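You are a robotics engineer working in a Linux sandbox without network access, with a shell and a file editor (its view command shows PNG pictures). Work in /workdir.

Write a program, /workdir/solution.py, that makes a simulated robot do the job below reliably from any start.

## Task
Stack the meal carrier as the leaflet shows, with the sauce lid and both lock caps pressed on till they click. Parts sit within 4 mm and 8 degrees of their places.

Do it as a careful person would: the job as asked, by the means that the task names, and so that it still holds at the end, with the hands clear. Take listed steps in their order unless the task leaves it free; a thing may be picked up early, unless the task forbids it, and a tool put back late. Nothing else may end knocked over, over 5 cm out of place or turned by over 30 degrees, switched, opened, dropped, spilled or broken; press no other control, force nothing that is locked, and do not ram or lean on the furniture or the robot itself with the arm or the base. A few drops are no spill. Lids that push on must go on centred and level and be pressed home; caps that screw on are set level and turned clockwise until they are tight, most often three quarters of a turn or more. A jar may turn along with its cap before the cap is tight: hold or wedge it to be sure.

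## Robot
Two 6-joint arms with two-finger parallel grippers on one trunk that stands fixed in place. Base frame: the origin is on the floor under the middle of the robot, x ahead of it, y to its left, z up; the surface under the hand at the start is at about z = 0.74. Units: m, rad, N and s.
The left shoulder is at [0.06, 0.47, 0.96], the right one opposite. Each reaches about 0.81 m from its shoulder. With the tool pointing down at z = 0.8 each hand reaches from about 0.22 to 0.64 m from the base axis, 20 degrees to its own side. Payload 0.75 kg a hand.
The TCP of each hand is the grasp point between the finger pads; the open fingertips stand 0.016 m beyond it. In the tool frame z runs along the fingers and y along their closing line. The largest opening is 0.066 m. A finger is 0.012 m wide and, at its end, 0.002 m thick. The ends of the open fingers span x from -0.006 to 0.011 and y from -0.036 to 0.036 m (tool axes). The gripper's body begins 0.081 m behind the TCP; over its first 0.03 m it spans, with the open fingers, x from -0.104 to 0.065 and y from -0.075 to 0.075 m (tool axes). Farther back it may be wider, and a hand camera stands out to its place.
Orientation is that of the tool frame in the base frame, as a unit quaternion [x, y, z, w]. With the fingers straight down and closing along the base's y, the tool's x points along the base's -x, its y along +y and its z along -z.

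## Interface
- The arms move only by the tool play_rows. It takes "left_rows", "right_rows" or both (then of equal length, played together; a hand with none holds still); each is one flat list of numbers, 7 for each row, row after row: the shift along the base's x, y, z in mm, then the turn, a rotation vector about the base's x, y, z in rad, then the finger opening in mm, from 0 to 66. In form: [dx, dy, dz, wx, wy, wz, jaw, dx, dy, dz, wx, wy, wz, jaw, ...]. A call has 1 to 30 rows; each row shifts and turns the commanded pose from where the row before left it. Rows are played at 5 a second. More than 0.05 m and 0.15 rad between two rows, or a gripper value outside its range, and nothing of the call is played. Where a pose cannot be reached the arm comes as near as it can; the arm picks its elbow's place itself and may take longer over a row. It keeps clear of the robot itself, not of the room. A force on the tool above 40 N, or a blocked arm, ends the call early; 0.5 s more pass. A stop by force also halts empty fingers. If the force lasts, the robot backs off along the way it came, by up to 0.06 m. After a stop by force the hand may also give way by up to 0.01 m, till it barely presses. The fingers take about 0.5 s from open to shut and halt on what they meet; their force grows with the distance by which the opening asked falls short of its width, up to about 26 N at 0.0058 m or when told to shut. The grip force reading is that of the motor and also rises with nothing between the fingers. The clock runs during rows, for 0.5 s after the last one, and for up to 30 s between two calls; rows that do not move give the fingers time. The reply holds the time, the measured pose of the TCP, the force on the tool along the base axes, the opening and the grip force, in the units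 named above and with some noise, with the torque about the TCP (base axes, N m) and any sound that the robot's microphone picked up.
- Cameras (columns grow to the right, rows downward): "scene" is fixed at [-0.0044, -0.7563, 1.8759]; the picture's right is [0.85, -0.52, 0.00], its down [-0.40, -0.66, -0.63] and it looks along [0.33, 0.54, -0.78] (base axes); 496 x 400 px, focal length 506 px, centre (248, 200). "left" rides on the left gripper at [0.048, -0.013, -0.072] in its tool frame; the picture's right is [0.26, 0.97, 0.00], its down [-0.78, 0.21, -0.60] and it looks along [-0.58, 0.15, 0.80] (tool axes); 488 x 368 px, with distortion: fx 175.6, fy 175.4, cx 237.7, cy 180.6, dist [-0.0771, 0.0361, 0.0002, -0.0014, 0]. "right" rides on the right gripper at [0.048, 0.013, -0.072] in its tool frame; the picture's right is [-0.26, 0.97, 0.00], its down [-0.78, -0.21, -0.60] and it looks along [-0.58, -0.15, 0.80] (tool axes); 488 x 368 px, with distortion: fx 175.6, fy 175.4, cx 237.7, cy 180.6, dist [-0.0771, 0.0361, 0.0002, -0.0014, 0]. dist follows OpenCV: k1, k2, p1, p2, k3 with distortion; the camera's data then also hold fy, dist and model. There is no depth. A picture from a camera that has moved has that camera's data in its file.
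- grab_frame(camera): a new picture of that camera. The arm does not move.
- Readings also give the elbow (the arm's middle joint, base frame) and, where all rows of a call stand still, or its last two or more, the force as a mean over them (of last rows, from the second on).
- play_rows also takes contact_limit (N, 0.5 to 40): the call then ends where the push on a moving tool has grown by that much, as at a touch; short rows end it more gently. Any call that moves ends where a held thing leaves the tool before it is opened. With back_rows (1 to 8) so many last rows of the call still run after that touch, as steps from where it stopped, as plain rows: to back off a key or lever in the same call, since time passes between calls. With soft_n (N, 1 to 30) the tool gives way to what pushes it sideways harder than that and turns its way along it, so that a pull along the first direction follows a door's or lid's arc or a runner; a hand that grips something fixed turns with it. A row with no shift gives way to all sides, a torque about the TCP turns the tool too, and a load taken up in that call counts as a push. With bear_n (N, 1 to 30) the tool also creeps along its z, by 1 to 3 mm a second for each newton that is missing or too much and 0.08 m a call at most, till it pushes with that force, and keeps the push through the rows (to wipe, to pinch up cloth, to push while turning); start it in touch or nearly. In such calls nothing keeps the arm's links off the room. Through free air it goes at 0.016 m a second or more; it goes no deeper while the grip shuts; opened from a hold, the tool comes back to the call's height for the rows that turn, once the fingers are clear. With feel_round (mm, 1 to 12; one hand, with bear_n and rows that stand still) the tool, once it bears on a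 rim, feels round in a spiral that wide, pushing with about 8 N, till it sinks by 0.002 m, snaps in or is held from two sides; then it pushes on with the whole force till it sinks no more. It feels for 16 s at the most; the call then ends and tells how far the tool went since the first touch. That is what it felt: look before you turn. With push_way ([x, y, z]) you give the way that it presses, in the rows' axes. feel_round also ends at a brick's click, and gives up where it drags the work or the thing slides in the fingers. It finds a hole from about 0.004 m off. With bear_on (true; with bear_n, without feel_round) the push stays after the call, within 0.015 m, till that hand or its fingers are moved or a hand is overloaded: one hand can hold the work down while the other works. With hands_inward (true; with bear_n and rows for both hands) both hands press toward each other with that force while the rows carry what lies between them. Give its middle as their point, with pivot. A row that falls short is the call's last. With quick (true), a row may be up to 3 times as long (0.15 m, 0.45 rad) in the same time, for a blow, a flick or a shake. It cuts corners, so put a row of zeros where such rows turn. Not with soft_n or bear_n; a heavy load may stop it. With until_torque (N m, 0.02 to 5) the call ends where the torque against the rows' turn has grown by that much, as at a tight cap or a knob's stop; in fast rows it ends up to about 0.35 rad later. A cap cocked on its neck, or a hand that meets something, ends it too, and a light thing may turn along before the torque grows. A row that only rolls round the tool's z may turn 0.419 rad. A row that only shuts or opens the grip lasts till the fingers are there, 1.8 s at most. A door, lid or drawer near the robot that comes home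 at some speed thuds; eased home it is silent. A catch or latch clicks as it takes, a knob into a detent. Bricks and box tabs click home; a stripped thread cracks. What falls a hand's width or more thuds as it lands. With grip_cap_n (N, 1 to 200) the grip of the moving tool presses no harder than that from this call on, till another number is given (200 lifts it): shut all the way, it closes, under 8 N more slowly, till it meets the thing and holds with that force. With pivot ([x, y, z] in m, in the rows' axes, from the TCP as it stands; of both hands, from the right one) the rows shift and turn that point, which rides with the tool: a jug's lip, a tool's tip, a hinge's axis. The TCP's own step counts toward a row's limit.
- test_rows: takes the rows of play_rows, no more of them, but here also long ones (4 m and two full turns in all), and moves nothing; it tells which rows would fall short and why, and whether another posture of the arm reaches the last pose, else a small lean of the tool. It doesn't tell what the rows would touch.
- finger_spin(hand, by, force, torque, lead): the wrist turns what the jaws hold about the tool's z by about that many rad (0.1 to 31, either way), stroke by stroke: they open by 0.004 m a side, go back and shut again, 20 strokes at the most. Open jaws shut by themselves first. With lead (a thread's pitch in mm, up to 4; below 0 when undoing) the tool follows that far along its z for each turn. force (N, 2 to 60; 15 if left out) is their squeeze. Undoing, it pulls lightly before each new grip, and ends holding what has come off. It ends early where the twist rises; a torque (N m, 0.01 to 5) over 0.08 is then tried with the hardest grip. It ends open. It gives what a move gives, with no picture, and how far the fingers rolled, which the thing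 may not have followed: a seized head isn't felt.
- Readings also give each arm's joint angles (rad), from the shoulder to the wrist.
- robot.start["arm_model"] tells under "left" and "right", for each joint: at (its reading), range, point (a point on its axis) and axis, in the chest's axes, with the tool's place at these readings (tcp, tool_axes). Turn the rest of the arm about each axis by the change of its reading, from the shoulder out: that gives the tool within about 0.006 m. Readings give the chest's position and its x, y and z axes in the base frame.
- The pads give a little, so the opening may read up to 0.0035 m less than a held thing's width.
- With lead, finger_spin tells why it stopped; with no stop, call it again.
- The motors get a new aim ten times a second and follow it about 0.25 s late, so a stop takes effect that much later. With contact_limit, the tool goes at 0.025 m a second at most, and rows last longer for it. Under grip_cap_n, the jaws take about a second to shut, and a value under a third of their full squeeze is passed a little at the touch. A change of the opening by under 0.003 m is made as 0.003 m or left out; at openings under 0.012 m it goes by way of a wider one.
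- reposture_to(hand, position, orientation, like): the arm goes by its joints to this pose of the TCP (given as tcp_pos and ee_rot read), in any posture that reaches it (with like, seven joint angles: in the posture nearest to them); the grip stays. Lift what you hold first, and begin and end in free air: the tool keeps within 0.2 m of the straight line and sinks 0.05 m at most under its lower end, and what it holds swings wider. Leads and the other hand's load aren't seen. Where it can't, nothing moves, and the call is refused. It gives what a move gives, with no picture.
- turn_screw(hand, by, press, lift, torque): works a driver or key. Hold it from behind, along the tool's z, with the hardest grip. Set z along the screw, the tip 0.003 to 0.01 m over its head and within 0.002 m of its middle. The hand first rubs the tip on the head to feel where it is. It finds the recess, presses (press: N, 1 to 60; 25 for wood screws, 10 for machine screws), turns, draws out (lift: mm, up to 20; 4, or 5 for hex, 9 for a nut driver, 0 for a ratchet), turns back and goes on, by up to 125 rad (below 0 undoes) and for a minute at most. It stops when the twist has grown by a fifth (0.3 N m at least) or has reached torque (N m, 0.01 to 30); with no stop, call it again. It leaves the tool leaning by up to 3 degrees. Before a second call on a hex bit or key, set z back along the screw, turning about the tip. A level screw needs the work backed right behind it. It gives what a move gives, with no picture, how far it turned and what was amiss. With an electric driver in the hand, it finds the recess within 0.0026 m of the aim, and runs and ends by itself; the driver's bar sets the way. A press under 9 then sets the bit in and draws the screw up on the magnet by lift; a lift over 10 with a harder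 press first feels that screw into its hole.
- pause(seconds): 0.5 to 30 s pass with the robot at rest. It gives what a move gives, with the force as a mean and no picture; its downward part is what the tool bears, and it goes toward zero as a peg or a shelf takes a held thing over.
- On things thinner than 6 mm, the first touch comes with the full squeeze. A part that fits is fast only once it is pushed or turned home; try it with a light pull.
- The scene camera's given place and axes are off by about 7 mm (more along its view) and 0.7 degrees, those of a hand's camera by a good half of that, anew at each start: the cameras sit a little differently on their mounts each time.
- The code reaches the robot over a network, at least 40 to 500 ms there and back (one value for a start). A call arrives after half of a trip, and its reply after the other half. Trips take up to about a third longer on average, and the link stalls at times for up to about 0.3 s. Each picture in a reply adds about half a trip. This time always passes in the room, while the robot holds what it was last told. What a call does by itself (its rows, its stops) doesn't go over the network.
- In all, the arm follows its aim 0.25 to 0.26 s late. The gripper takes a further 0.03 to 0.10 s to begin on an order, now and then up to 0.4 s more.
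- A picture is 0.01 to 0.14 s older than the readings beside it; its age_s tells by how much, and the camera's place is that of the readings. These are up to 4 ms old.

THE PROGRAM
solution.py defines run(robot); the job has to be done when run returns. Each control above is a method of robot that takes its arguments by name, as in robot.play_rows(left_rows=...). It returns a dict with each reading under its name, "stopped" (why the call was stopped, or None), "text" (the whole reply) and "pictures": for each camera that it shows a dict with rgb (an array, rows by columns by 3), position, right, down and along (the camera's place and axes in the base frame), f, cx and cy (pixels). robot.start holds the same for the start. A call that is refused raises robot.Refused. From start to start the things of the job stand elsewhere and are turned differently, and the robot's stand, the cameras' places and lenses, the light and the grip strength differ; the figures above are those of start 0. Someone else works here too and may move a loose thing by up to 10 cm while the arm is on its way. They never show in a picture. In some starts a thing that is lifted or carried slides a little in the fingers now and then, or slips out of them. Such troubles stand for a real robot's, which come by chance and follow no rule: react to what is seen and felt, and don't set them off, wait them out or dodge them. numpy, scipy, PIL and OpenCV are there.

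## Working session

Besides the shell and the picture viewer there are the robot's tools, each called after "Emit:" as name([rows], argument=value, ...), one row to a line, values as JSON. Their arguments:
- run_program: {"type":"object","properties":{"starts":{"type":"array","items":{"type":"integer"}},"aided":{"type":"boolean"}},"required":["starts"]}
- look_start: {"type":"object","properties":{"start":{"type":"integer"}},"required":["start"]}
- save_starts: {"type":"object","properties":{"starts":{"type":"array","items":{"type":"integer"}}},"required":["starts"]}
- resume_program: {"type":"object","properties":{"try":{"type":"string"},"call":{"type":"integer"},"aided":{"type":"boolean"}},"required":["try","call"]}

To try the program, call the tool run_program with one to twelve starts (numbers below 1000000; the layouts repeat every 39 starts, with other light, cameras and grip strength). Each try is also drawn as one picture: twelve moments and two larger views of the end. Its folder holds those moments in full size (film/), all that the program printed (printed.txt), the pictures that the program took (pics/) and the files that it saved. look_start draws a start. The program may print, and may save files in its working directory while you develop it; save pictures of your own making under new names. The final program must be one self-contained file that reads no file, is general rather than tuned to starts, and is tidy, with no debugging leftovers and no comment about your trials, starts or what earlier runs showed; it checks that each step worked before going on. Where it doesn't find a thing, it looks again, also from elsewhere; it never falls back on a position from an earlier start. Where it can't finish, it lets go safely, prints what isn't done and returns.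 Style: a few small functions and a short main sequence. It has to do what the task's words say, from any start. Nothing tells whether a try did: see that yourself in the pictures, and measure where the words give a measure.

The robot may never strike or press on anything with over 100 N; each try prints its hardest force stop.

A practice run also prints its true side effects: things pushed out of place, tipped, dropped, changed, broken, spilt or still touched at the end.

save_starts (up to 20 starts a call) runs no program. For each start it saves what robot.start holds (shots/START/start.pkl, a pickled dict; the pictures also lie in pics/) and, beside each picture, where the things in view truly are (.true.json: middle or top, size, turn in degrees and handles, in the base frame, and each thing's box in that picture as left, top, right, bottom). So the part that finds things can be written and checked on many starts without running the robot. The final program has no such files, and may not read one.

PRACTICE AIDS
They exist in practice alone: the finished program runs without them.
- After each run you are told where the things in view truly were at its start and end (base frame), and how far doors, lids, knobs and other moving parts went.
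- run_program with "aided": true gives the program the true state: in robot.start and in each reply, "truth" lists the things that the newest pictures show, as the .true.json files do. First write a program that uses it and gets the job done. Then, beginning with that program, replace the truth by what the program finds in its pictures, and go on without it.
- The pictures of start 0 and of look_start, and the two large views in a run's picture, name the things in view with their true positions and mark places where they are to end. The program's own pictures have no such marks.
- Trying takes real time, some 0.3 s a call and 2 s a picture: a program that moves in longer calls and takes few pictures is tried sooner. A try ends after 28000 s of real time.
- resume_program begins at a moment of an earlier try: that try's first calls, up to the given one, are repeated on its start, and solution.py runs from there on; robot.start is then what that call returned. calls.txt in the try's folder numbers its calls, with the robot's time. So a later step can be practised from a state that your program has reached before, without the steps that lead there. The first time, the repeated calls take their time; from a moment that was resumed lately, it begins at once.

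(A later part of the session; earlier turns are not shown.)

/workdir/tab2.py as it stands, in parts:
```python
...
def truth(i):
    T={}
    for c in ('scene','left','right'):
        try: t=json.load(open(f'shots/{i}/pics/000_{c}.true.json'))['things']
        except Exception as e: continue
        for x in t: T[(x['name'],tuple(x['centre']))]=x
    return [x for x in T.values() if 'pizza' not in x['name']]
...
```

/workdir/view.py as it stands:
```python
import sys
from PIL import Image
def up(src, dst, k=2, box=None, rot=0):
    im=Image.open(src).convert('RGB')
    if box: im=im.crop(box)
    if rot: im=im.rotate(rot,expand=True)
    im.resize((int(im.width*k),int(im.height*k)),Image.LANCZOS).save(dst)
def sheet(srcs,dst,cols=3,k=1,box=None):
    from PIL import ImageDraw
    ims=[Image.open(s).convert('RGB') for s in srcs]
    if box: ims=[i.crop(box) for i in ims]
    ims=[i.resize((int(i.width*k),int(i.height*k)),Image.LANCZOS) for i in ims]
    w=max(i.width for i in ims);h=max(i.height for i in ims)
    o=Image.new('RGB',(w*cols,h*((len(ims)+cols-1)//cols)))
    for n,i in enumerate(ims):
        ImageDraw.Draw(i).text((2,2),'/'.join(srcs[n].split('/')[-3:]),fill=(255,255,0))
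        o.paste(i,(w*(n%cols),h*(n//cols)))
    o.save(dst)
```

View /workdir/start0/pics/000_scene.png

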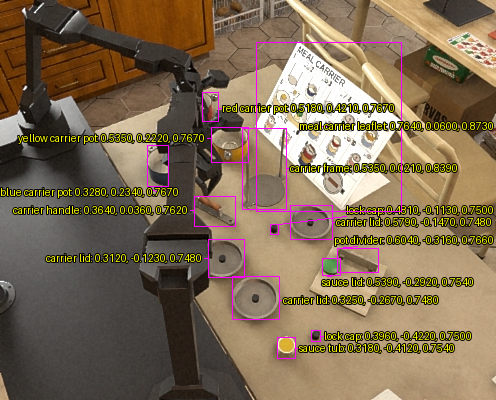

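```bash
cd /workdir && ls runs/005_start0 runs/005_start0/pics runs/008_start0/pics && cat dev/e4.py dev/e1.py && python -c "
from tab2 import truth
for x in truth(0): print(x)"
```

```text
runs/005_start0:
calls.txt
film
film.png
log.pkl
pics
printed.txt
solution.py

runs/005_start0/pics:
000_left.json
000_left.png
000_right.json
000_right.png
000_scene.json
000_scene.png
005_left.json
005_left.png
007_left.json
007_left.png
010_left.json
010_left.png
012_left.json
012_left.png
016_left.json
016_left.png
021_left.json
021_left.png
024_left.json
024_left.png
028_left.json
028_left.png
036_right.json
036_right.png
039_right.json
039_right.png
043_right.json
043_right.png

runs/008_start0/pics:
000_left.json
000_left.png
000_right.json
000_right.png
000_scene.json
000_scene.png
014_right.json
014_right.png
018_right.json
018_right.png
020_left.json
020_left.png
023_left.json
023_left.png
047_right.json
047_right.png
050_right.json
050_right.png
053_left.json
053_left.png
056_left.json
056_left.png
078_right.json
078_right.png
082_right.json
082_right.png
085_left.json
085_left.png
110_right.json
110_right.png
114_right.json
114_right.png
116_left.json
116_left.png
118_left.json
118_left.png
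144_right.json
144_right.png
147_right.json
147_right.png
150_left.json
150_left.png
151_right.json
151_right.png
def run(robot):
  try:
    L=Arm(robot,'left');R=Arm(robot,'right')
    L.go([.3,.35,1.08],tool(L.az([.3,.35]),0,0))
    S=np.array([.30,-.12,1.03])
    def show(tag,dz=0,dist=.14):
        R.go(R.p+[0,0,.15],line=True,step=.03);R.pic(tag+' own');R.go(S,tool(rad(90),0,90),rest=2);L.pic(tag)
        R.go(S,tool(rad(90),60,90)if 0 else tool(rad(90),50,0),rest=2);L.pic(tag)
    def pick(p,Q,jaw=66):
        R.jaw=jaw;p=np.array(p);R.go(p+[0,0,.15],Q);R.go(p+[0,0,.03],tol=1,line=True);R.go(p,tol=1,line=True,step=.015);R.pic('before');R.grip(0);R.keep=(p,Q)
    def back():
        p,Q=R.keep;R.go(p+[0,0,.15],Q);R.go(p+[0,0,.02],tol=1,line=True);R.go(p,line=True,step=.01);R.grip(66);R.go(p+[0,0,.15],line=True)
    L.go([.42,.15,1.1],tool(rad(-70),40,-90))
    R.go([.3,-.3,1.05],tool(R.az([.3,-.3]),0,0))
    L.go(*(lambda Q:(S+[0,.16,-.012]-Q@[.048,-.013,-.072],Q))(tool(rad(-90),90,-90)@ry(rad(15))),rest=2)
    for tag,p in (('lid',[.325,-.267,.746+.016]),('cap',[.396,-.422,.749+.016]),('tub',[.318,-.412,.755+.016]),('slid',[.539,-.292,.7505+.016])):
        pick(p,tool(R.az(p),0,0),40 if tag=='lid' else 66)
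        R.go(R.p+[0,0,.15],line=True,step=.03);R.pic(tag+' own');R.go(S,tool(rad(90),0,90 if tag=='lid' else 0),rest=2);L.pic(tag)
        if tag!='tub': R.go(S+[0,.01,0],tool(rad(90),50,0),rest=2);L.pic(tag)
        back()
    p=[.604,-.316,.770+.016];pick(p,tool(rad(-60+180),0,0),30);R.go(R.p+[0,0,.15],line=True,step=.02);R.pic('div own');R.go(S,tool(rad(90),0,90),rest=2);L.pic('div');R.pic('div')
  finally: save()
def run(robot):
    L=Arm(robot,'left');R=Arm(robot,'right')
    R.go([.3,-.45,1.05])
    p,Q=campose('left',np.array([.56,.12,1.07]),[.76,.06,.89],up=(0,0,-1));jump(L,p+[-.05,.05,.05],Q);L.go(p,Q);L.pic()
    for y in (.18,.06,-.03):
        p,Q=campose('left',np.array([.625,y+.03,1.02]),[.76,y,.92],up=(0,0,-1));print(ik('left',p,Q));L.go(p,Q);L.pic()
    p,Q=campose('left',np.array([.58,.19,.93]),[.7,.14,.81],up=(0,0,-1));print(ik('left',p,Q));L.go(p+[0,0,.1],Q);L.go(p,Q);L.pic()
    L.go(L.cp+[-.05,.05,.1])
    for c,l in (([.535,.222,.93],[.535,.222,.75]),([.328,.234,.93],[.328,.234,.75]),([.364,.036,.90],[.364,.036,.75])):
        p,Q=aim('left',c,l,True);print(ik('left',p,Q));L.go(p+[0,0,.05],Q);L.go(p,Q);L.pic()
    L.go(L.cp+[0,0,.1])
    L.go([.35,.3,1.0])
    for c,l in (([.6,-.316,.90],[.6,-.316,.75]),([.35,-.41,.88],[.35,-.41,.75]),([.325,-.267,.88],[.325,-.267,.75])):
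        p,Q=aim('right',c,l,True)
        if c[0]==.6: jump(R,p+[-.05,0,.08],Q)
        print(ik('right',p,Q));R.go(p+[0,0,.05],Q);R.go(p,Q);R.pic()
    save()
{'name': 'carrier frame', 'centre': [0.535, 0.021, 0.839], 'size': [0.166, 0.122, 0.198], 'yaw': 15.0, 'tilt': 0, 'foot_top_z': [0.74, 0.938], 'box': [288, 159, 341, 252]}
{'name': 'blue carrier pot', 'centre': [0.328, 0.234, 0.767], 'size': [0.167, 0.115, 0.055], 'yaw': -77.0, 'tilt': 0, 'foot_top_z': [0.74, 0.795], 'box': [393, 1, 600, 116]}
{'name': 'yellow carrier pot', 'centre': [0.535, 0.222, 0.767], 'size': [0.167, 0.115, 0.055], 'yaw': -124.0, 'tilt': 0, 'foot_top_z': [0.74, 0.795]}
{'name': 'red carrier pot', 'centre': [0.518, 0.421, 0.767], 'size': [0.167, 0.115, 0.055], 'yaw': 176.0, 'tilt': 0, 'foot_top_z': [0.74, 0.795], 'box': [486, 113, 592, 135]}
{'name': 'carrier lid', 'centre': [0.312, -0.123, 0.748], 'size': [0.117, 0.117, 0.016], 'yaw': -87.0, 'tilt': 0, 'foot_top_z': [0.74, 0.756], 'box': [221, 67, 276, 126]}
{'name': 'carrier lid', 'centre': [0.579, -0.147, 0.748], 'size': [0.117, 0.117, 0.016], 'yaw': 0.0, 'tilt': 0, 'foot_top_z': [0.74, 0.756], 'box': [234, 176, 273, 206]}
{'name': 'carrier lid', 'centre': [0.325, -0.267, 0.748], 'size': [0.117, 0.117, 0.016], 'yaw': 4.0, 'tilt': 0, 'foot_top_z': [0.74, 0.756], 'box': [162, 88, 212, 140]}
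{'name': 'pot divider', 'centre': [0.604, -0.316, 0.766], 'size': [0.107, 0.003, 0.034], 'yaw': -60.0, 'tilt': 0, 'foot_top_z': [0.749, 0.783], 'box': [189, 195, 214, 215]}
{'name': 'sauce tub', 'centre': [0.318, -0.412, 0.754], 'size': [0.04, 0.04, 0.028], 'yaw': 57.0, 'tilt': 0, 'foot_top_z': [0.74, 0.768], 'box': [120, 112, 141, 133]}
{'name': 'carrier handle', 'centre': [0.364, 0.036, 0.762], 'size': [0.166, 0.024, 0.044], 'yaw': -65.0, 'tilt': 0, 'foot_top_z': [0.74, 0.784], 'box': [287, 85, 365, 134]}
{'name': 'sauce lid', 'centre': [0.539, -0.292, 0.754], 'size': [0.047, 0.047, 0.01], 'yaw': 122.0, 'tilt': 0, 'foot_top_z': [0.749, 0.759], 'box': [196, 181, 211, 194]}
{'name': 'lock cap', 'centre': [0.481, -0.113, 0.75], 'size': [0.02, 0.02, 0.021], 'yaw': -116.0, 'tilt': 0, 'foot_top_z': [0.74, 0.761], 'box': [257, 159, 264, 169]}
{'name': 'lock cap', 'centre': [0.396, -0.422, 0.75], 'size': [0.02, 0.02, 0.021], 'yaw': 42.0, 'tilt': 0, 'foot_top_z': [0.74, 0.761], 'box': [139, 145, 149, 155]}
{'name': 'meal carrier leaflet', 'centre': [0.764, 0.06, 0.873], 'size': [0.42, 0.193, 0.265], 'yaw': -87.0, 'tilt': 0, 'foot_top_z': [0.74, 1.005], 'box': [253, 204, 402, 319]}
```

```bash
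cd /workdir && python -c "
from view import *
sheet(['runs/005_start0/pics/%s.png'%n for n in ('021_left','024_left','028_left','036_right','039_right','043_right')],'v/a.png',3,1.3)
sheet(['runs/008_start0/pics/%s.png'%n for n in ('018_right','020_left','023_left','050_right','053_left','056_left','085_left','116_left','150_left')],'v/b.png',3,1.3)
up('runs/005_start0/pics/007_left.png','v/c.png',3)"
```

```text
(no output)
```

View /workdir/v/a.png

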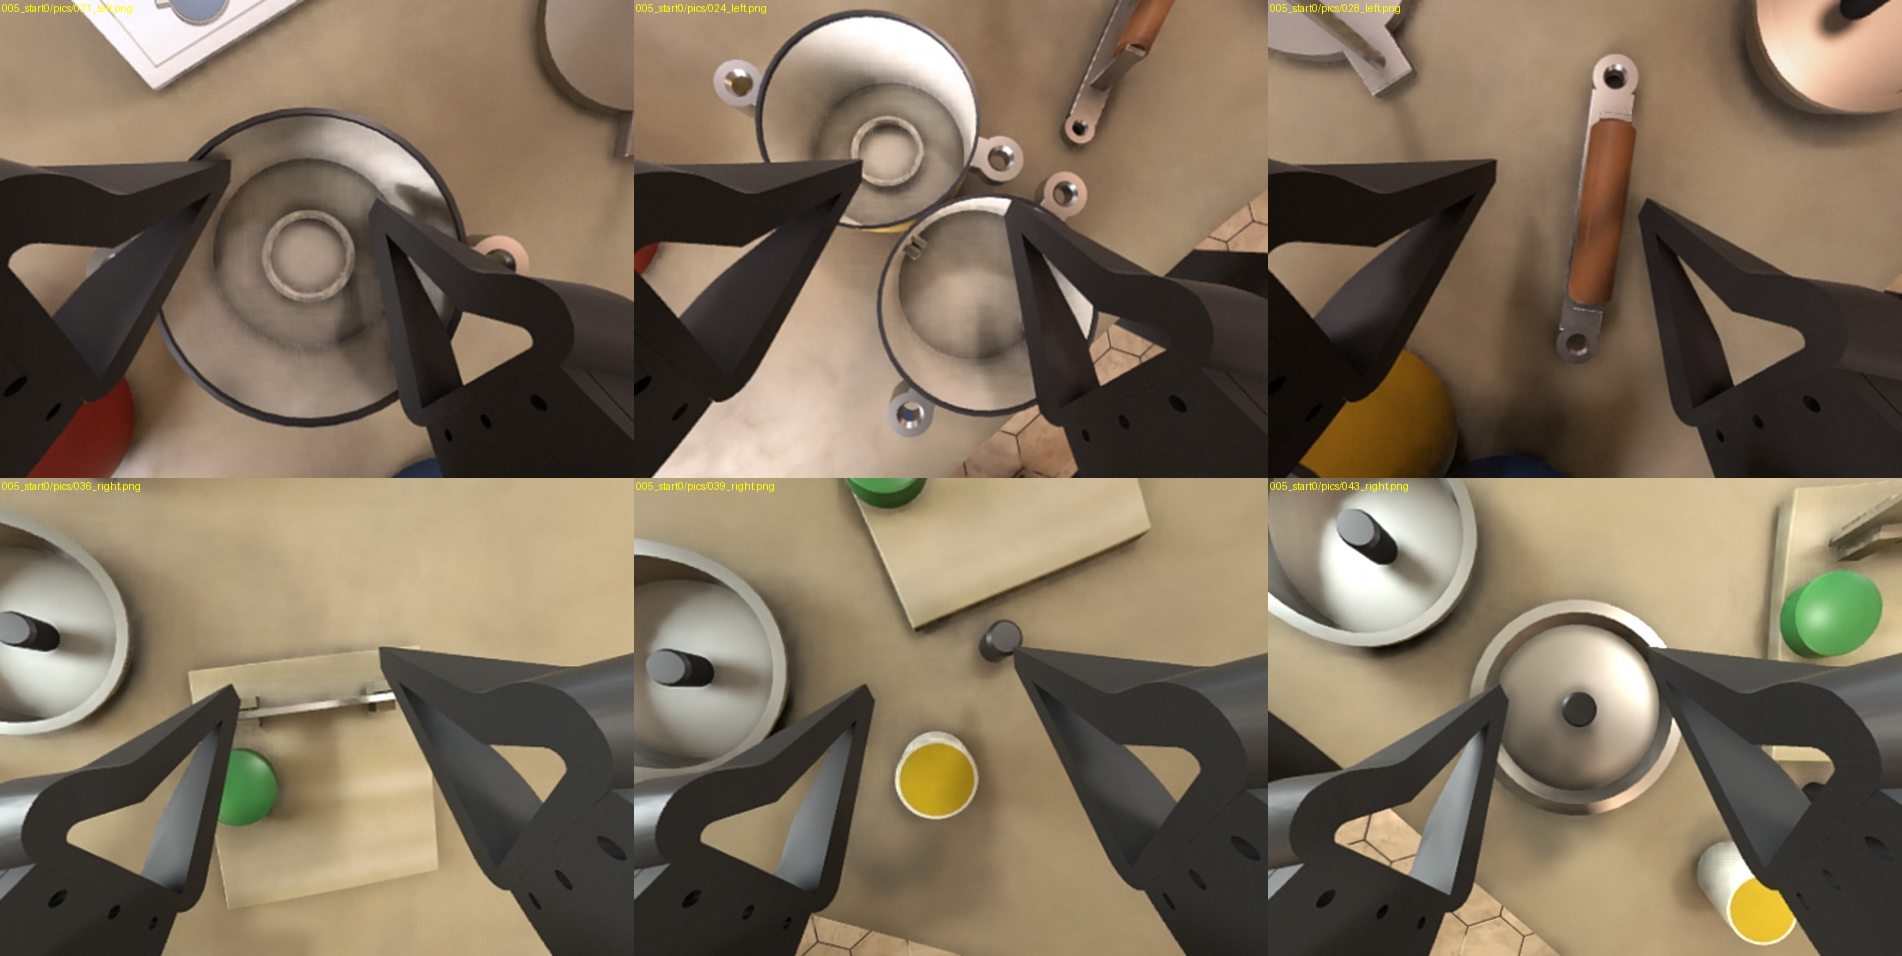

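View /workdir/v/b.png

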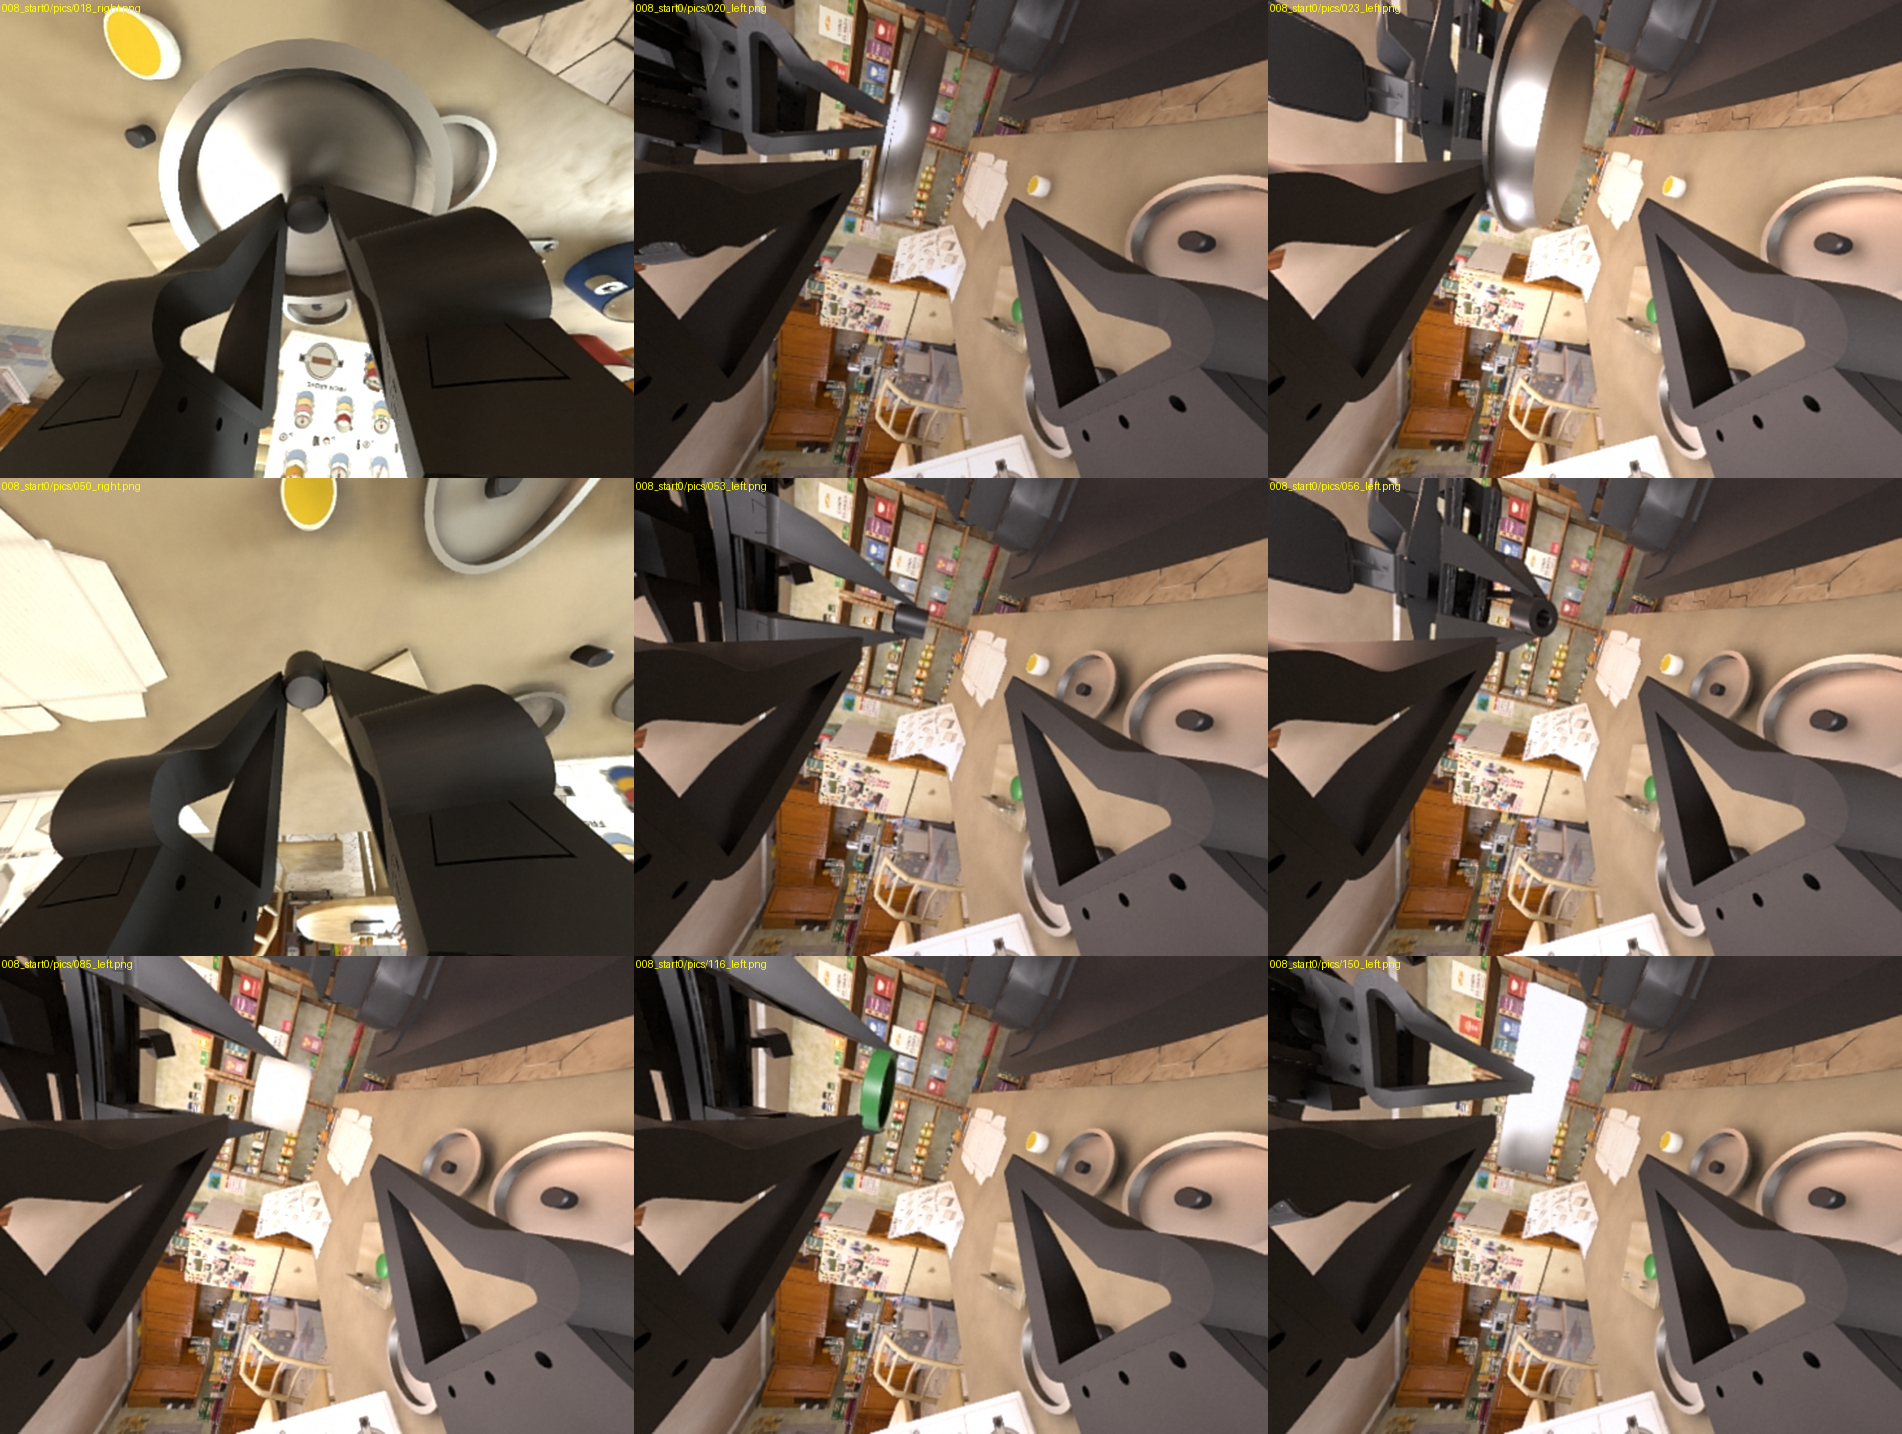

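```bash
cd /workdir && head -c 900 runs/006_start0/calls.txt; echo; sed -n 1,200p dev/base.py | grep -n "jump" -A8 | head -40; python - <<'E'
import pickle
L=pickle.load(open('runs/006_start0/log.pkl','rb'))
print([e[0] for e in L[:12]]);print(L[0][:2] , L[0][-1]['text'] if isinstance(L[0][-1],dict) else '')
E
```

```text
1 3.4 s play_rows
2 6.6 s play_rows
3 7.0 s grab_frame
4 9.8 s play_rows
5 10.2 s grab_frame
6 14.1 s play_rows
7 14.5 s grab_frame
8 18.0 s play_rows
9 18.4 s grab_frame
10 25.6 s play_rows
11 27.4 s play_rows
12 27.8 s grab_frame
13 31.3 s play_rows
14 31.6 s grab_frame
15 37.5 s play_rows
16 38.0 s grab_frame
17 40.5 s play_rows
18 40.9 s grab_frame
19 46.8 s play_rows
20 47.2 s grab_frame
21 49.6 s play_rows
22 50.0 s grab_frame
23 52.3 s play_rows
24 52.7 s grab_frame
25 56.3 s play_rows
26 56.7 s grab_frame
27 60.6 s play_rows
28 61.0 s grab_frame
29 62.8 s play_rows
30 63.2 s grab_frame
31 66.8 s play_rows
32 67.2 s grab_frame
33 70.5 s play_rows
34 70.9 s grab_frame
35 76.8 s play_rows
36 77.3 s grab_frame
37 84.0 s play_rows
38 84.4 s grab_frame
39 87.2 s play_rows
40 89.9 s play_rows
41 90.3 s grab_frame
42 94.2 s play_rows
43 94.6 s grab_frame
44 98.0 s play_rows
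45 98.5 s gra
57:def jump(a,p,R):
58-    q=ik(a.side,p,R)
59-    if q is None: print('NO IK',p);return
60-    try: d=a.r.reposture_to(hand=a.side,position=[float(x) for x in p],orientation=[float(x) for x in Rot.from_matrix(R).as_quat()],like=[float(x) for x in q])
61-    except Exception as e: print('REFUSED',e);return
62:    a.take(d);a.cp=np.array(p,float);a.cR=R;LOG.append(('jump',a.side,d))
63:    print(a.side,'t',d['clock'],'jump',p,'err',(a.p-p)*1000,np.degrees(vr(a.R@R.T)),'q',a.q,q,d['stopped'])
64-def aim(side,c,look,flip=False):
65-    c=np.array(c,float);d=c-SH[side];d[2]=0;d/=np.linalg.norm(d)
66-    return campose(side,c,look,up=(d+[0,0,.3])*(-1 if flip else 1))
67-def fk(side,q):
68-    g=-1 if side=='left' else 1
69-    A=rz(g*q[0])@ry(q[1]);p=SH[side]+A@[.0595,0,.3];A=A@ry(q[3]);p=p+A@[0,0,.3]
70-    A=A@rz(g*q[4])@ry(q[5])@rz(g*q[6]);return p+.2*A[:,2],A
71-def jgo(a,p,R,jaw=None,rest=2):
['rows', 'cmd', 'rows', 'cmd', 'pic', 'rows', 'cmd', 'pic', 'rows', 'cmd', 'pic', 'rows']
('rows', 'right') clock: 3.4
left_tcp_pos: [0.3856, 0.1582, 0.9659]
left_ee_rot: [0.002, 1.0, 0.007, -0.006]
left_contact_force: [-1.3, 0.6, -1.0]
left_mean force: [-1.1, 1.02, -0.17]
left_torque: [-0.07, -0.07, 0.01]
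left_grip_width: 0.066
left_grasp_force: 0.0
left_joint angles: [0.764, 0.354, 0.0, 1.403, -0.002, 1.405, 0.759]
left_elbow: [0.1748, 0.359, 1.2211]
right_tcp_pos: [0.2994, -0.3999, 1.1054]
right_ee_rot: [-0.14, 0.99, 0.008, -0.002]
right_contact_force: [2.3, -0.5, 1.6]
right_mean force: [2.24, 0.54, 1.41]
right_torque: [0.07, -0.07, 0.0]
right_grip_width: 0.066
right_grasp_force: 0.1
right_joint angles: [0.274, -0.351, 0.0, 1.778, 0.016, 1.716, -0.005]
right_elbow: [0.015, -0.4831, 1.2621]
right joints allow a turn about the tool's z of: [2.967, -2.967]
chest position: [0.0002, -0.0001, 0.9597]
chest axes: [[1.0, 0.0, 0.0], [0.0, 1.0, 0.0], [0.0, 0.0, 1.0]]
```

View /workdir/v/c.png

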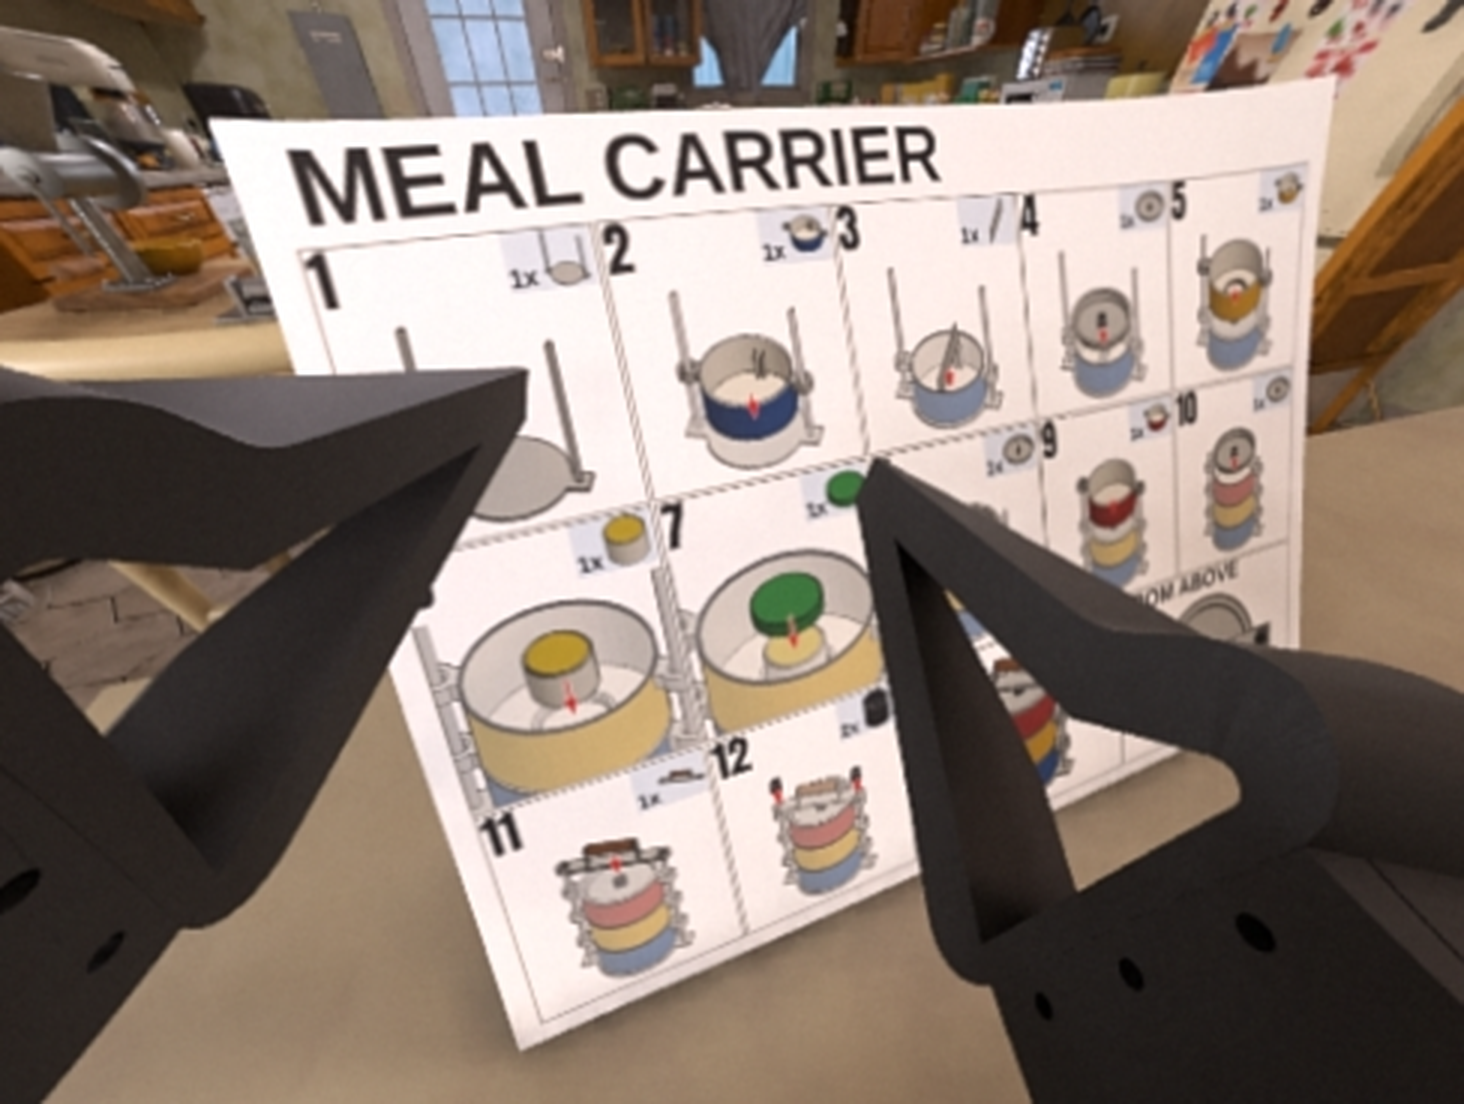

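```bash
cd /workdir && cat > dev/arm2.py <<'E'
import numpy as np, pickle, cv2
from scipy.spatial.transform import Rotation as Rot
np.set_printoptions(precision=4,suppress=True,linewidth=200)
LOG=[]
def rv(v): return Rot.from_rotvec(v).as_matrix()
def vr(R): return Rot.from_matrix(R).as_rotvec()
def rz(a): return rv([0,0,a])
def ry(a): return rv([0,a,0])
rad=np.radians
def save(): pickle.dump(LOG,open('log.pkl','wb'))
BAND=np.array([2,11,8,4,4,3])*1e-3
CAL={'left':(rad([.73,.2,.15,-2.68,-2.41,1.07]),np.array([-7.8,-.4,2.3])*1e-3),'right':(rad([.72,.6,-.35,-2.76,1.88,-4.1]),np.array([5.1,2.3,2.7])*1e-3)}
class Arm:
    def __init__(s,robot,side):
        s.r=robot;s.side=side;s.g=-1 if side=='left' else 1;s.sh=np.array([.06,-.47*s.g,.96]);s.take(robot.start);s.jaw=66 if s.w>.064 else (0 if robot.start[side+'_grasp_force']>5 else s.w*1000)
        s.off,s.base=CAL[side];s.sync();s.p,s.R=s.pose()
    def sync(s): s.sag=np.array([0,.015,.007,0,0,0]);s.c=s.q-s.sag
    def fk(s,q):
        A=rz(s.g*q[0])@ry(q[1]);p=s.sh+A@[.0595,0,.3];A=A@ry(q[2]);p=p+A@[0,0,.3]
        A=A@rz(s.g*q[3])@ry(q[4])@rz(s.g*q[5]);return p+.2*A[:,2],A
    def ik(s,p,R):
        W=np.array(p)-.2*R[:,2]-s.sh;L1,L2,a0=.30584,.3,.1958;c=(W@W-L1*L1-L2*L2)/(2*L1*L2)
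        if c>1: return None
        b=np.arccos(c);az=np.arctan2(W[1],W[0]);q2=np.arctan2(np.hypot(W[0],W[1]),W[2])-np.arctan2(L2*np.sin(b),L1+L2*np.cos(b))-a0
        q5,q6,q7=Rot.from_matrix((rz(az)@ry(q2+b+a0)).T@R).as_euler('ZYZ')
        return np.array([s.g*az,q2,b+a0,s.g*q5,q6,s.g*q7])
    def take(s,d):
        s.d=d;k=s.side;q=np.delete(d[k+'_joint angles'],2);p,R=s.fk(q);s.q=s.ik(d[k+'_tcp_pos'],R)
        if s.q is None or abs(s.q-q).max()>.02: s.q=q
        s.w=d[k+'_grip_width'];s.F=np.array(d.get(k+'_mean force',d[k+'_contact_force']))
    def pose(s): p,R=s.fk(s.q+s.off);return p+s.base,R
    def solve(s,p,R):
        q=s.ik(np.array(p)-s.base,R)
        if q is None or abs(q[5]-s.off[5])>3.03 or q[1]>1.2 or abs(q[3])>3 or not .1<q[4]<2.15: print('BAD',p,q);raise RuntimeError
        return q-s.off
    def send(s,C,rest=1,**kw):
        P=[s.fk(q) for q in [s.c]+C];q0=s.q;odd=False
        rows=[[*((b[0]-c[0])*1000),*vr(b[1]@c[1].T),s.jaw] for c,b in zip(P,P[1:])]+[[0]*6+[s.jaw]]*rest
        if C: s.c=C[-1]
        for i in range(0,len(rows),30):
            d=s.r.play_rows(**{s.side+'_rows':[float(x) for r in rows[i:i+30] for x in r]},**kw);s.take(d)
            x=[l for l in d['text'].split('\n') if not l.startswith(('clock','left_','right_','chest','left joints allow','right joints allow'))]
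            if x or d['stopped']: print('   !!',d['stopped'],x)
            odd=d['stopped'] or 'out of reach' in d['text'] or 'bear_n' in kw or 'soft_n' in kw
            if odd: break
        LOG.append(('rows',s.side,d,s.c,q0,s.q,bool(odd)))
        if odd: s.sync()
        return not odd
    def follow(s,Q,step=.045,**kw):
        C=[];lead=s.c-s.q+s.sag;prev=s.q;c=s.c
        for q in Q:
            moving=abs(q-prev)>(.0012 if len(Q)==1 else .0004);lead=np.where(moving,np.sign(q-prev)*BAND,lead);c1=q-s.sag+lead;prev=q;n=1
            if len(Q)==1: c1=np.where(moving,c1,c)
            while True:
                S=[c+(c1-c)*t for t in np.linspace(0,1,n+1)];P=[s.fk(x) for x in S]
                if all(np.linalg.norm(b[0]-a[0])<step and np.linalg.norm(vr(b[1]@a[1].T))<.145 for a,b in zip(P,P[1:])): break
                n+=1
            C+=S[1:];c=c1
        if s.send(C,**kw): s.sag=np.where(moving,lead,np.clip(s.c-s.q+s.sag,-BAND,BAND))-(s.c-s.q)
    def go(s,p,R=None,tol=None,line=None,**kw):
        R=s.R if R is None else R;s.R=R;p=np.array(p,float);s.p=p;q=s.solve(p,R);p0,R0=s.pose();Q=[q]
        if line: n=int(np.linalg.norm(p-p0)/line)+1;Q=[s.solve(p0+(p-p0)*t,rv(vr(R@R0.T)*t)@R0) for t in np.arange(1,n+1)/n]
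        s.follow(Q,**kw);E=[(s.pose()[0]-p)*1000]
        while tol and np.linalg.norm(E[-1])>tol and len(E)<6: s.follow([q],rest=0);E.append((s.pose()[0]-p)*1000)
        print(s.side[0],s.d['clock'],p,'err',*[e.round(1) for e in E],np.degrees(vr(s.pose()[1]@R.T)).round(1),'F',s.F.round(0),'w',s.w)
    def up(s,h,line=.02,**kw): s.go(s.p+[0,0,h],line=line,**kw)
    def grip(s,jaw,**kw):
        s.jaw=jaw;s.send([],rest=3,**kw);print(s.side,'grip',jaw,s.w,s.d[s.side+'_grasp_force'])
    def pic(s,tag='',cam=None,show=()):
        d=s.r.grab_frame(camera=cam or s.side);LOG.append(('pic',tag,d,s.d));s.T={}
        for x in d.get('truth') or []:
            s.T[x['name']]=x
            if any(k in x['name'] for k in show): print('  T',tag,x['name'],x['centre'],x['yaw'],x['tilt'],x['foot_top_z'])
        return d
    def az(s,p): return np.degrees(np.arctan2(p[1]-s.sh[1],p[0]-s.sh[0]))
def tool(az,tilt=0,roll=0): return rz(rad(az))@ry(np.pi-rad(tilt))@rz(rad(roll))
def U(a): return np.array([np.cos(rad(a)),np.sin(rad(a)),0])
Z=np.array([0,0,1.])
def watch(a,P,az,el,dist,back=15):
    "camera on top of the tool, P seen along azimuth az, el degrees downward"
    R=tool(az,90-el,180)@ry(rad(back));d=tool(az,90-el,180)[:,2]
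    a.go(np.array(P)-d*dist-R@[.048,.013*a.g,-.072],R,rest=2)
E
cat > dev/p1.py <<'E'
def run(robot):
  try:
    L=Arm(robot,'left');R=Arm(robot,'right')
    R.go([.3,-.3,1.08],tool(35,0,0))
    Q=tool(-65,0,0);p=np.array([.364,.036,.767+.016])
    L.go(p+Z*.15,Q);L.go(p+Z*.04,line=.03,tol=1.5);L.go(p,line=.015);L.pic('handle pre');L.grip(0);L.up(.2);L.pic('handle own',show=['handle'])
    L.go([.33,-.02,1.03],tool(0,0,0))
    watch(R,[.33,-.02,1.0],90,20,.17,30);R.pic('handle side',show=['handle'])
    R.go([.3,-.3,1.08],tool(35,0,0))
    p=np.array([.33,.42,.784]);L.go(p+Z*.2,tool(0,0,0));L.go(p+Z*.02,line=.03,tol=2);L.go(p,line=.01);L.grip(66);L.up(.25,.04)
    L.pic('handle down',show=['handle'])
    rod=np.array([.535,.021,.915])-U(15)*.071;Q=tool(105,50,0);p=rod-Q[:,2]*.004
    R.go(p-Q[:,2]*.08+Z*.05,Q);R.go(p-Q[:,2]*.04,tol=1.5);R.go(p,line=.015,tol=1);R.pic('rod pre');R.grip(0);R.pic('rod',show=['frame']);R.up(.04,.01);R.pic('rod up',show=['frame'])
    rod=np.array([.37,0,.915])-U(0)*.071;Q=tool(90,50,0);p=rod-Q[:,2]*.004
    R.go(p+Z*.04,Q,line=.015);R.pic('rod there',show=['frame']);R.go(p,line=.008);R.grip(66);R.go(p-Q[:,2]*.06,line=.02);R.pic('frame',show=['frame'])
    R.go([.33,-.25,1.05],tool(80,30,90))
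    watch(R,[.37,0,.95],90,25,.17,25);R.pic('frame side',show=['frame'])
    c=np.array([.328,.234,.775+.016]);Q=tool(-77,0,0);p=c+U(-77+90-18)*.056;Q=tool(-77-18,0,0)
    L.jaw=30;L.go(p+Z*.15,Q);L.go(p+Z*.04,line=.03,tol=1.5);L.go(p,line=.015);L.pic('pot pre');L.grip(0);L.up(.03,.01);L.pic('pot own',show=['blue']);L.up(.2)
    L.pic('pot own',show=['blue']);R.pic('pot far',show=['blue'])
  finally: save()
E
python - <<'E'
import sys;sys.path.insert(0,'dev')
E
cat > dev/fake.py <<'E'
"""dry run of a probe: ideal arms, reports IK trouble"""
import sys,pickle,numpy as np
src=open('/workdir/solution.py').read();G={};exec(src,G)
class Robot:
    def __init__(s):
        s.start=pickle.load(open('/workdir/shots/0/start.pkl','rb')) if len(sys.argv)<2 else [e for e in pickle.load(open(sys.argv[1]+'/log.pkl','rb')) if e[0]=='rows'][-1][2]
        s.d=dict(s.start);s.A={k:G['Arm'](s,k) for k in('left','right')};s.P={k:a.fk(a.c) for k,a in s.A.items()}
    def play_rows(s,**kw):
        s.d=dict(s.d)
        for k,a in s.A.items():
            if k+'_rows' in kw:
                p,R=s.P[k]
                for r in np.reshape(kw[k+'_rows'],(-1,7)): p=p+r[:3]/1000;R=G['rv'](r[3:6])@R;s.d['clock']+=.2
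                s.P[k]=p,R;q=a.ik(p,R)+[0,.015,.007,0,0,0];s.d[k+'_joint angles']=np.insert(q,2,0);s.d[k+'_tcp_pos']=a.fk(q)[0]
        s.d['clock']=round(s.d['clock']+.9,1);s.d['stopped']=None;s.d['text']='clock';return s.d
    def grab_frame(s,**k): return {'truth':[]}
G['save']=lambda:0;G['print']=lambda *a:print(*a) if a[0]=='BAD' or (a[0] in 'lr' and 0) else 0
r=Robot();G['run'](r);print('ok',r.d['clock'])
E
cat dev/arm2.py dev/p1.py > solution.py; python dev/fake.py
```

```text
BAD [ 0.33 -0.02  1.03] NoneTraceback (most recent call last):
  File "/workdir/dev/fake.py", line 18, in <module>
    r=Robot();G['run'](r);print('ok',r.d['clock'])
              ~~~~~~~~^^^
  File "<string>", line 89, in run
  File "<string>", line 61, in go
  File "<string>", line 34, in solve
RuntimeError
```

```bash
cd /workdir && sed -i 's/L.go(\[.33,-.02,1.03\],tool(0,0,0))/L.go([.33,.03,1.0],tool(0,0,0))/; s/watch(R,\[.33,-.02,1.0\]/watch(R,[.33,.03,.98]/' dev/p1.py && sed -i "s/lambda \*a:print(\*a) if.*/lambda *a:print(*a) if a[0]=='BAD' else 0/" dev/fake.py && cat dev/arm2.py dev/p1.py > solution.py; python dev/fake.py
```

```text
ok 106.2
```

Emit:
run_program(starts=[0], aided=true)

```text
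start 0: the program ran to its end; ended at 110 s after 64 calls; force stops 0; side effects: cantina blue is still touched; picture: runs/009_start0/film.png
truly, at the start (base frame, m): carrier frame middle [0.535, 0.021, 0.839], turned 15.0 degrees; blue carrier pot middle [0.328, 0.234, 0.767], turned -77.0 degrees; yellow carrier pot middle [0.535, 0.222, 0.767], turned -124.0 degrees; red carrier pot middle [0.518, 0.421, 0.767], turned 176.0 degrees; carrier lid middle [0.312, -0.123, 0.748], turned -87.0 degrees; carrier lid middle [0.579, -0.147, 0.748], turned 0.0 degrees; carrier lid middle [0.325, -0.267, 0.748], turned 4.0 degrees; pot divider middle [0.604, -0.316, 0.766], turned -60.0 degrees; sauce tub middle [0.318, -0.412, 0.754], turned 57.0 degrees; carrier handle middle [0.364, 0.036, 0.762], turned -65.0 degrees; sauce lid middle [0.539, -0.292, 0.754], turned 122.0 degrees; lock cap middle [0.481, -0.113, 0.75], turned -116.0 degrees; lock cap middle [0.396, -0.422, 0.75], turned 42.0 degrees; meal carrier leaflet middle [0.764, 0.06, 0.873], turned -87.0 degrees
truly, at the end (base frame, m): carrier frame middle [0.5, 0.012, 0.839], turned 15.0 degrees; blue carrier pot middle [0.327, 0.239, 0.995], turned -84.0 degrees; yellow carrier pot middle [0.535, 0.222, 0.767], turned -124.0 degrees; red carrier pot middle [0.518, 0.421, 0.767], turned 176.0 degrees; carrier lid middle [0.312, -0.123, 0.748], turned -87.0 degrees; carrier lid middle [0.579, -0.147, 0.748], turned 0.0 degrees; carrier lid middle [0.325, -0.267, 0.748], turned 4.0 degrees; pot divider middle [0.604, -0.316, 0.766], turned -60.0 degrees; sauce tub middle [0.318, -0.412, 0.754], turned 57.0 degrees; carrier handle middle [0.328, 0.42, 0.762], turned 0.0 degrees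; sauce lid middle [0.539, -0.292, 0.754], turned 122.0 degrees; lock cap middle [0.396, -0.422, 0.75], turned 42.0 degrees; drying board middle [0.56, -0.341, 0.751], turned -60.0 degrees; meal carrier leaflet middle [0.764, 0.06, 0.873], turned -87.0 degrees
 F [ 0. -1. -2.] w 0.0658
  T handle down carrier handle [0.328, 0.42, 0.762] 0.0 0 [0.74, 0.784]
r 48.4 [ 0.4831 -0.0595  1.019 ] err [ 2.8 -1.3 -7.4] [-0.5  0.2 -0.5] F [-5. -2. -1.] w 0.066
r 55.6 [ 0.4751 -0.0299  0.9433] err [ 0.5  1.1 -1.9] [-1.3 -0.1 -5.5] [-0.6 -0.5  1.6] [0.5 2.6 6.4] [-1.3 -0.7 -5.9] [0.1 0.3 2.5] [-0. -0.  0.] F [-4. -3. -0.] w 0.066
r 62.7 [ 0.4672 -0.0003  0.9176] err [-0.8  1.3  3.7] [0.7 0.9 0.6] [ 0.1 -1.2 -1.8] [ 1.2 -0.   2.4] [ 1.2 -0.3 -1.2] [-0.4 -0.6 -1.6] [-0.1  0.1  0. ] F [ 4.  2. -1.] w 0.066
right grip 0 0.0075 25.8
  T rod carrier frame [0.534, 0.021, 0.839] 16.0 0 [0.74, 0.938]
r 67.7 [ 0.4672 -0.0003  0.9576] err [ -0.9  -1.3 -15. ] [-1.8  1.7 -0.5] F [ 5.  4. -5.] w 0.0077
  T rod up carrier frame [0.526, 0.019, 0.859] 16.0 6 [0.752, 0.966]
   !! stopped in row 5 (right hand): the held thing left the tool; the commanded pose is now the measured one ['stopped in row 5 (right hand): the held thing left the tool; the commanded pose is now the measured one']
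r 70.7 [ 0.299  -0.0031  0.9576] err [106.8   4.    3.5] [ 0.2 -0.8  9.8] F [-1. -0. -0.] w 0.0
  T rod there carrier frame [0.5, 0.012, 0.839] 15.0 0 [0.74, 0.938]
r 75.4 [ 0.299  -0.0031  0.9176] err [-1.2 -0.2 -2.1] [0.1 0.2 0.2] F [ 1.  2. -0.] w 0.0
right grip 66 0.066 0.1
r 79.2 [ 0.299  -0.049   0.9561] err [2.  2.2 2.5] [-0.4  0.2 -0.3] F [ 2.  2. -1.] w 0.066
  T frame carrier frame [0.5, 0.012, 0.839] 15.0 0 [0.74, 0.938]
r 83.7 [ 0.33 -0.25  1.05] err [-4.9 -1.4  0.4] [ 0.4 -0.1  0.8] F [ 1.  1. -0.] w 0.066
r 87.6 [ 0.357  -0.0821  0.9738] err [-1.6 -0.6 -8.1] [-1.4  1.2 -0.6] F [1. 1. 1.] w 0.066
  T frame side carrier frame [0.5, 0.012, 0.839] 15.0 0 [0.74, 0.938]
l 91.6 [0.3838 0.2291 0.941 ] err [-0.3 -1.4 -3.6] [ 0.2 -0.1  0.5] F [-0.  2.  0.] w 0.0297
l 99.2 [0.3838 0.2291 0.831 ] err [ 2.5 -0.1 -0.6] [-0.6  0.7 -1.5] [-0.  -1.4  1.6] [-0.7 -0.8  1.2] [ 0.7 -0.9  0.9] [-1.   0.4 -1.5] [ 0.5  0.5 -0.3] F [-2.  0.  1.] w 0.0297
l 100.8 [0.3838 0.2291 0.791 ] err [ 1.1 -0.2  0.4] [-0.4 -0.5  0.1] F [-0. -0.  2.] w 0.0297
left grip 0 0.0025 26.6
l 105.0 [0.3838 0.2291 0.821 ] err [ 0.1  0.9 -2.6] [0.2 0.2 0. ] F [-0.  0. -4.] w 0.0022
  T pot own blue carrier pot [0.329, 0.239, 0.794] -83.0 1 [0.765, 0.822]
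l 108.9 [0.3838 0.2291 1.021 ] err [-1.8  1.4 -0.6] [-0.2  0.3 -0.3] F [-1.  0. -2.] w 0.0022
  T pot own blue carrier pot [0.327, 0.239, 0.995] -84.0 0 [0.967, 1.023]
  T pot far blue carrier pot [0.327, 0.239, 0.995] -84.0 0 [0.967, 1.023]
```

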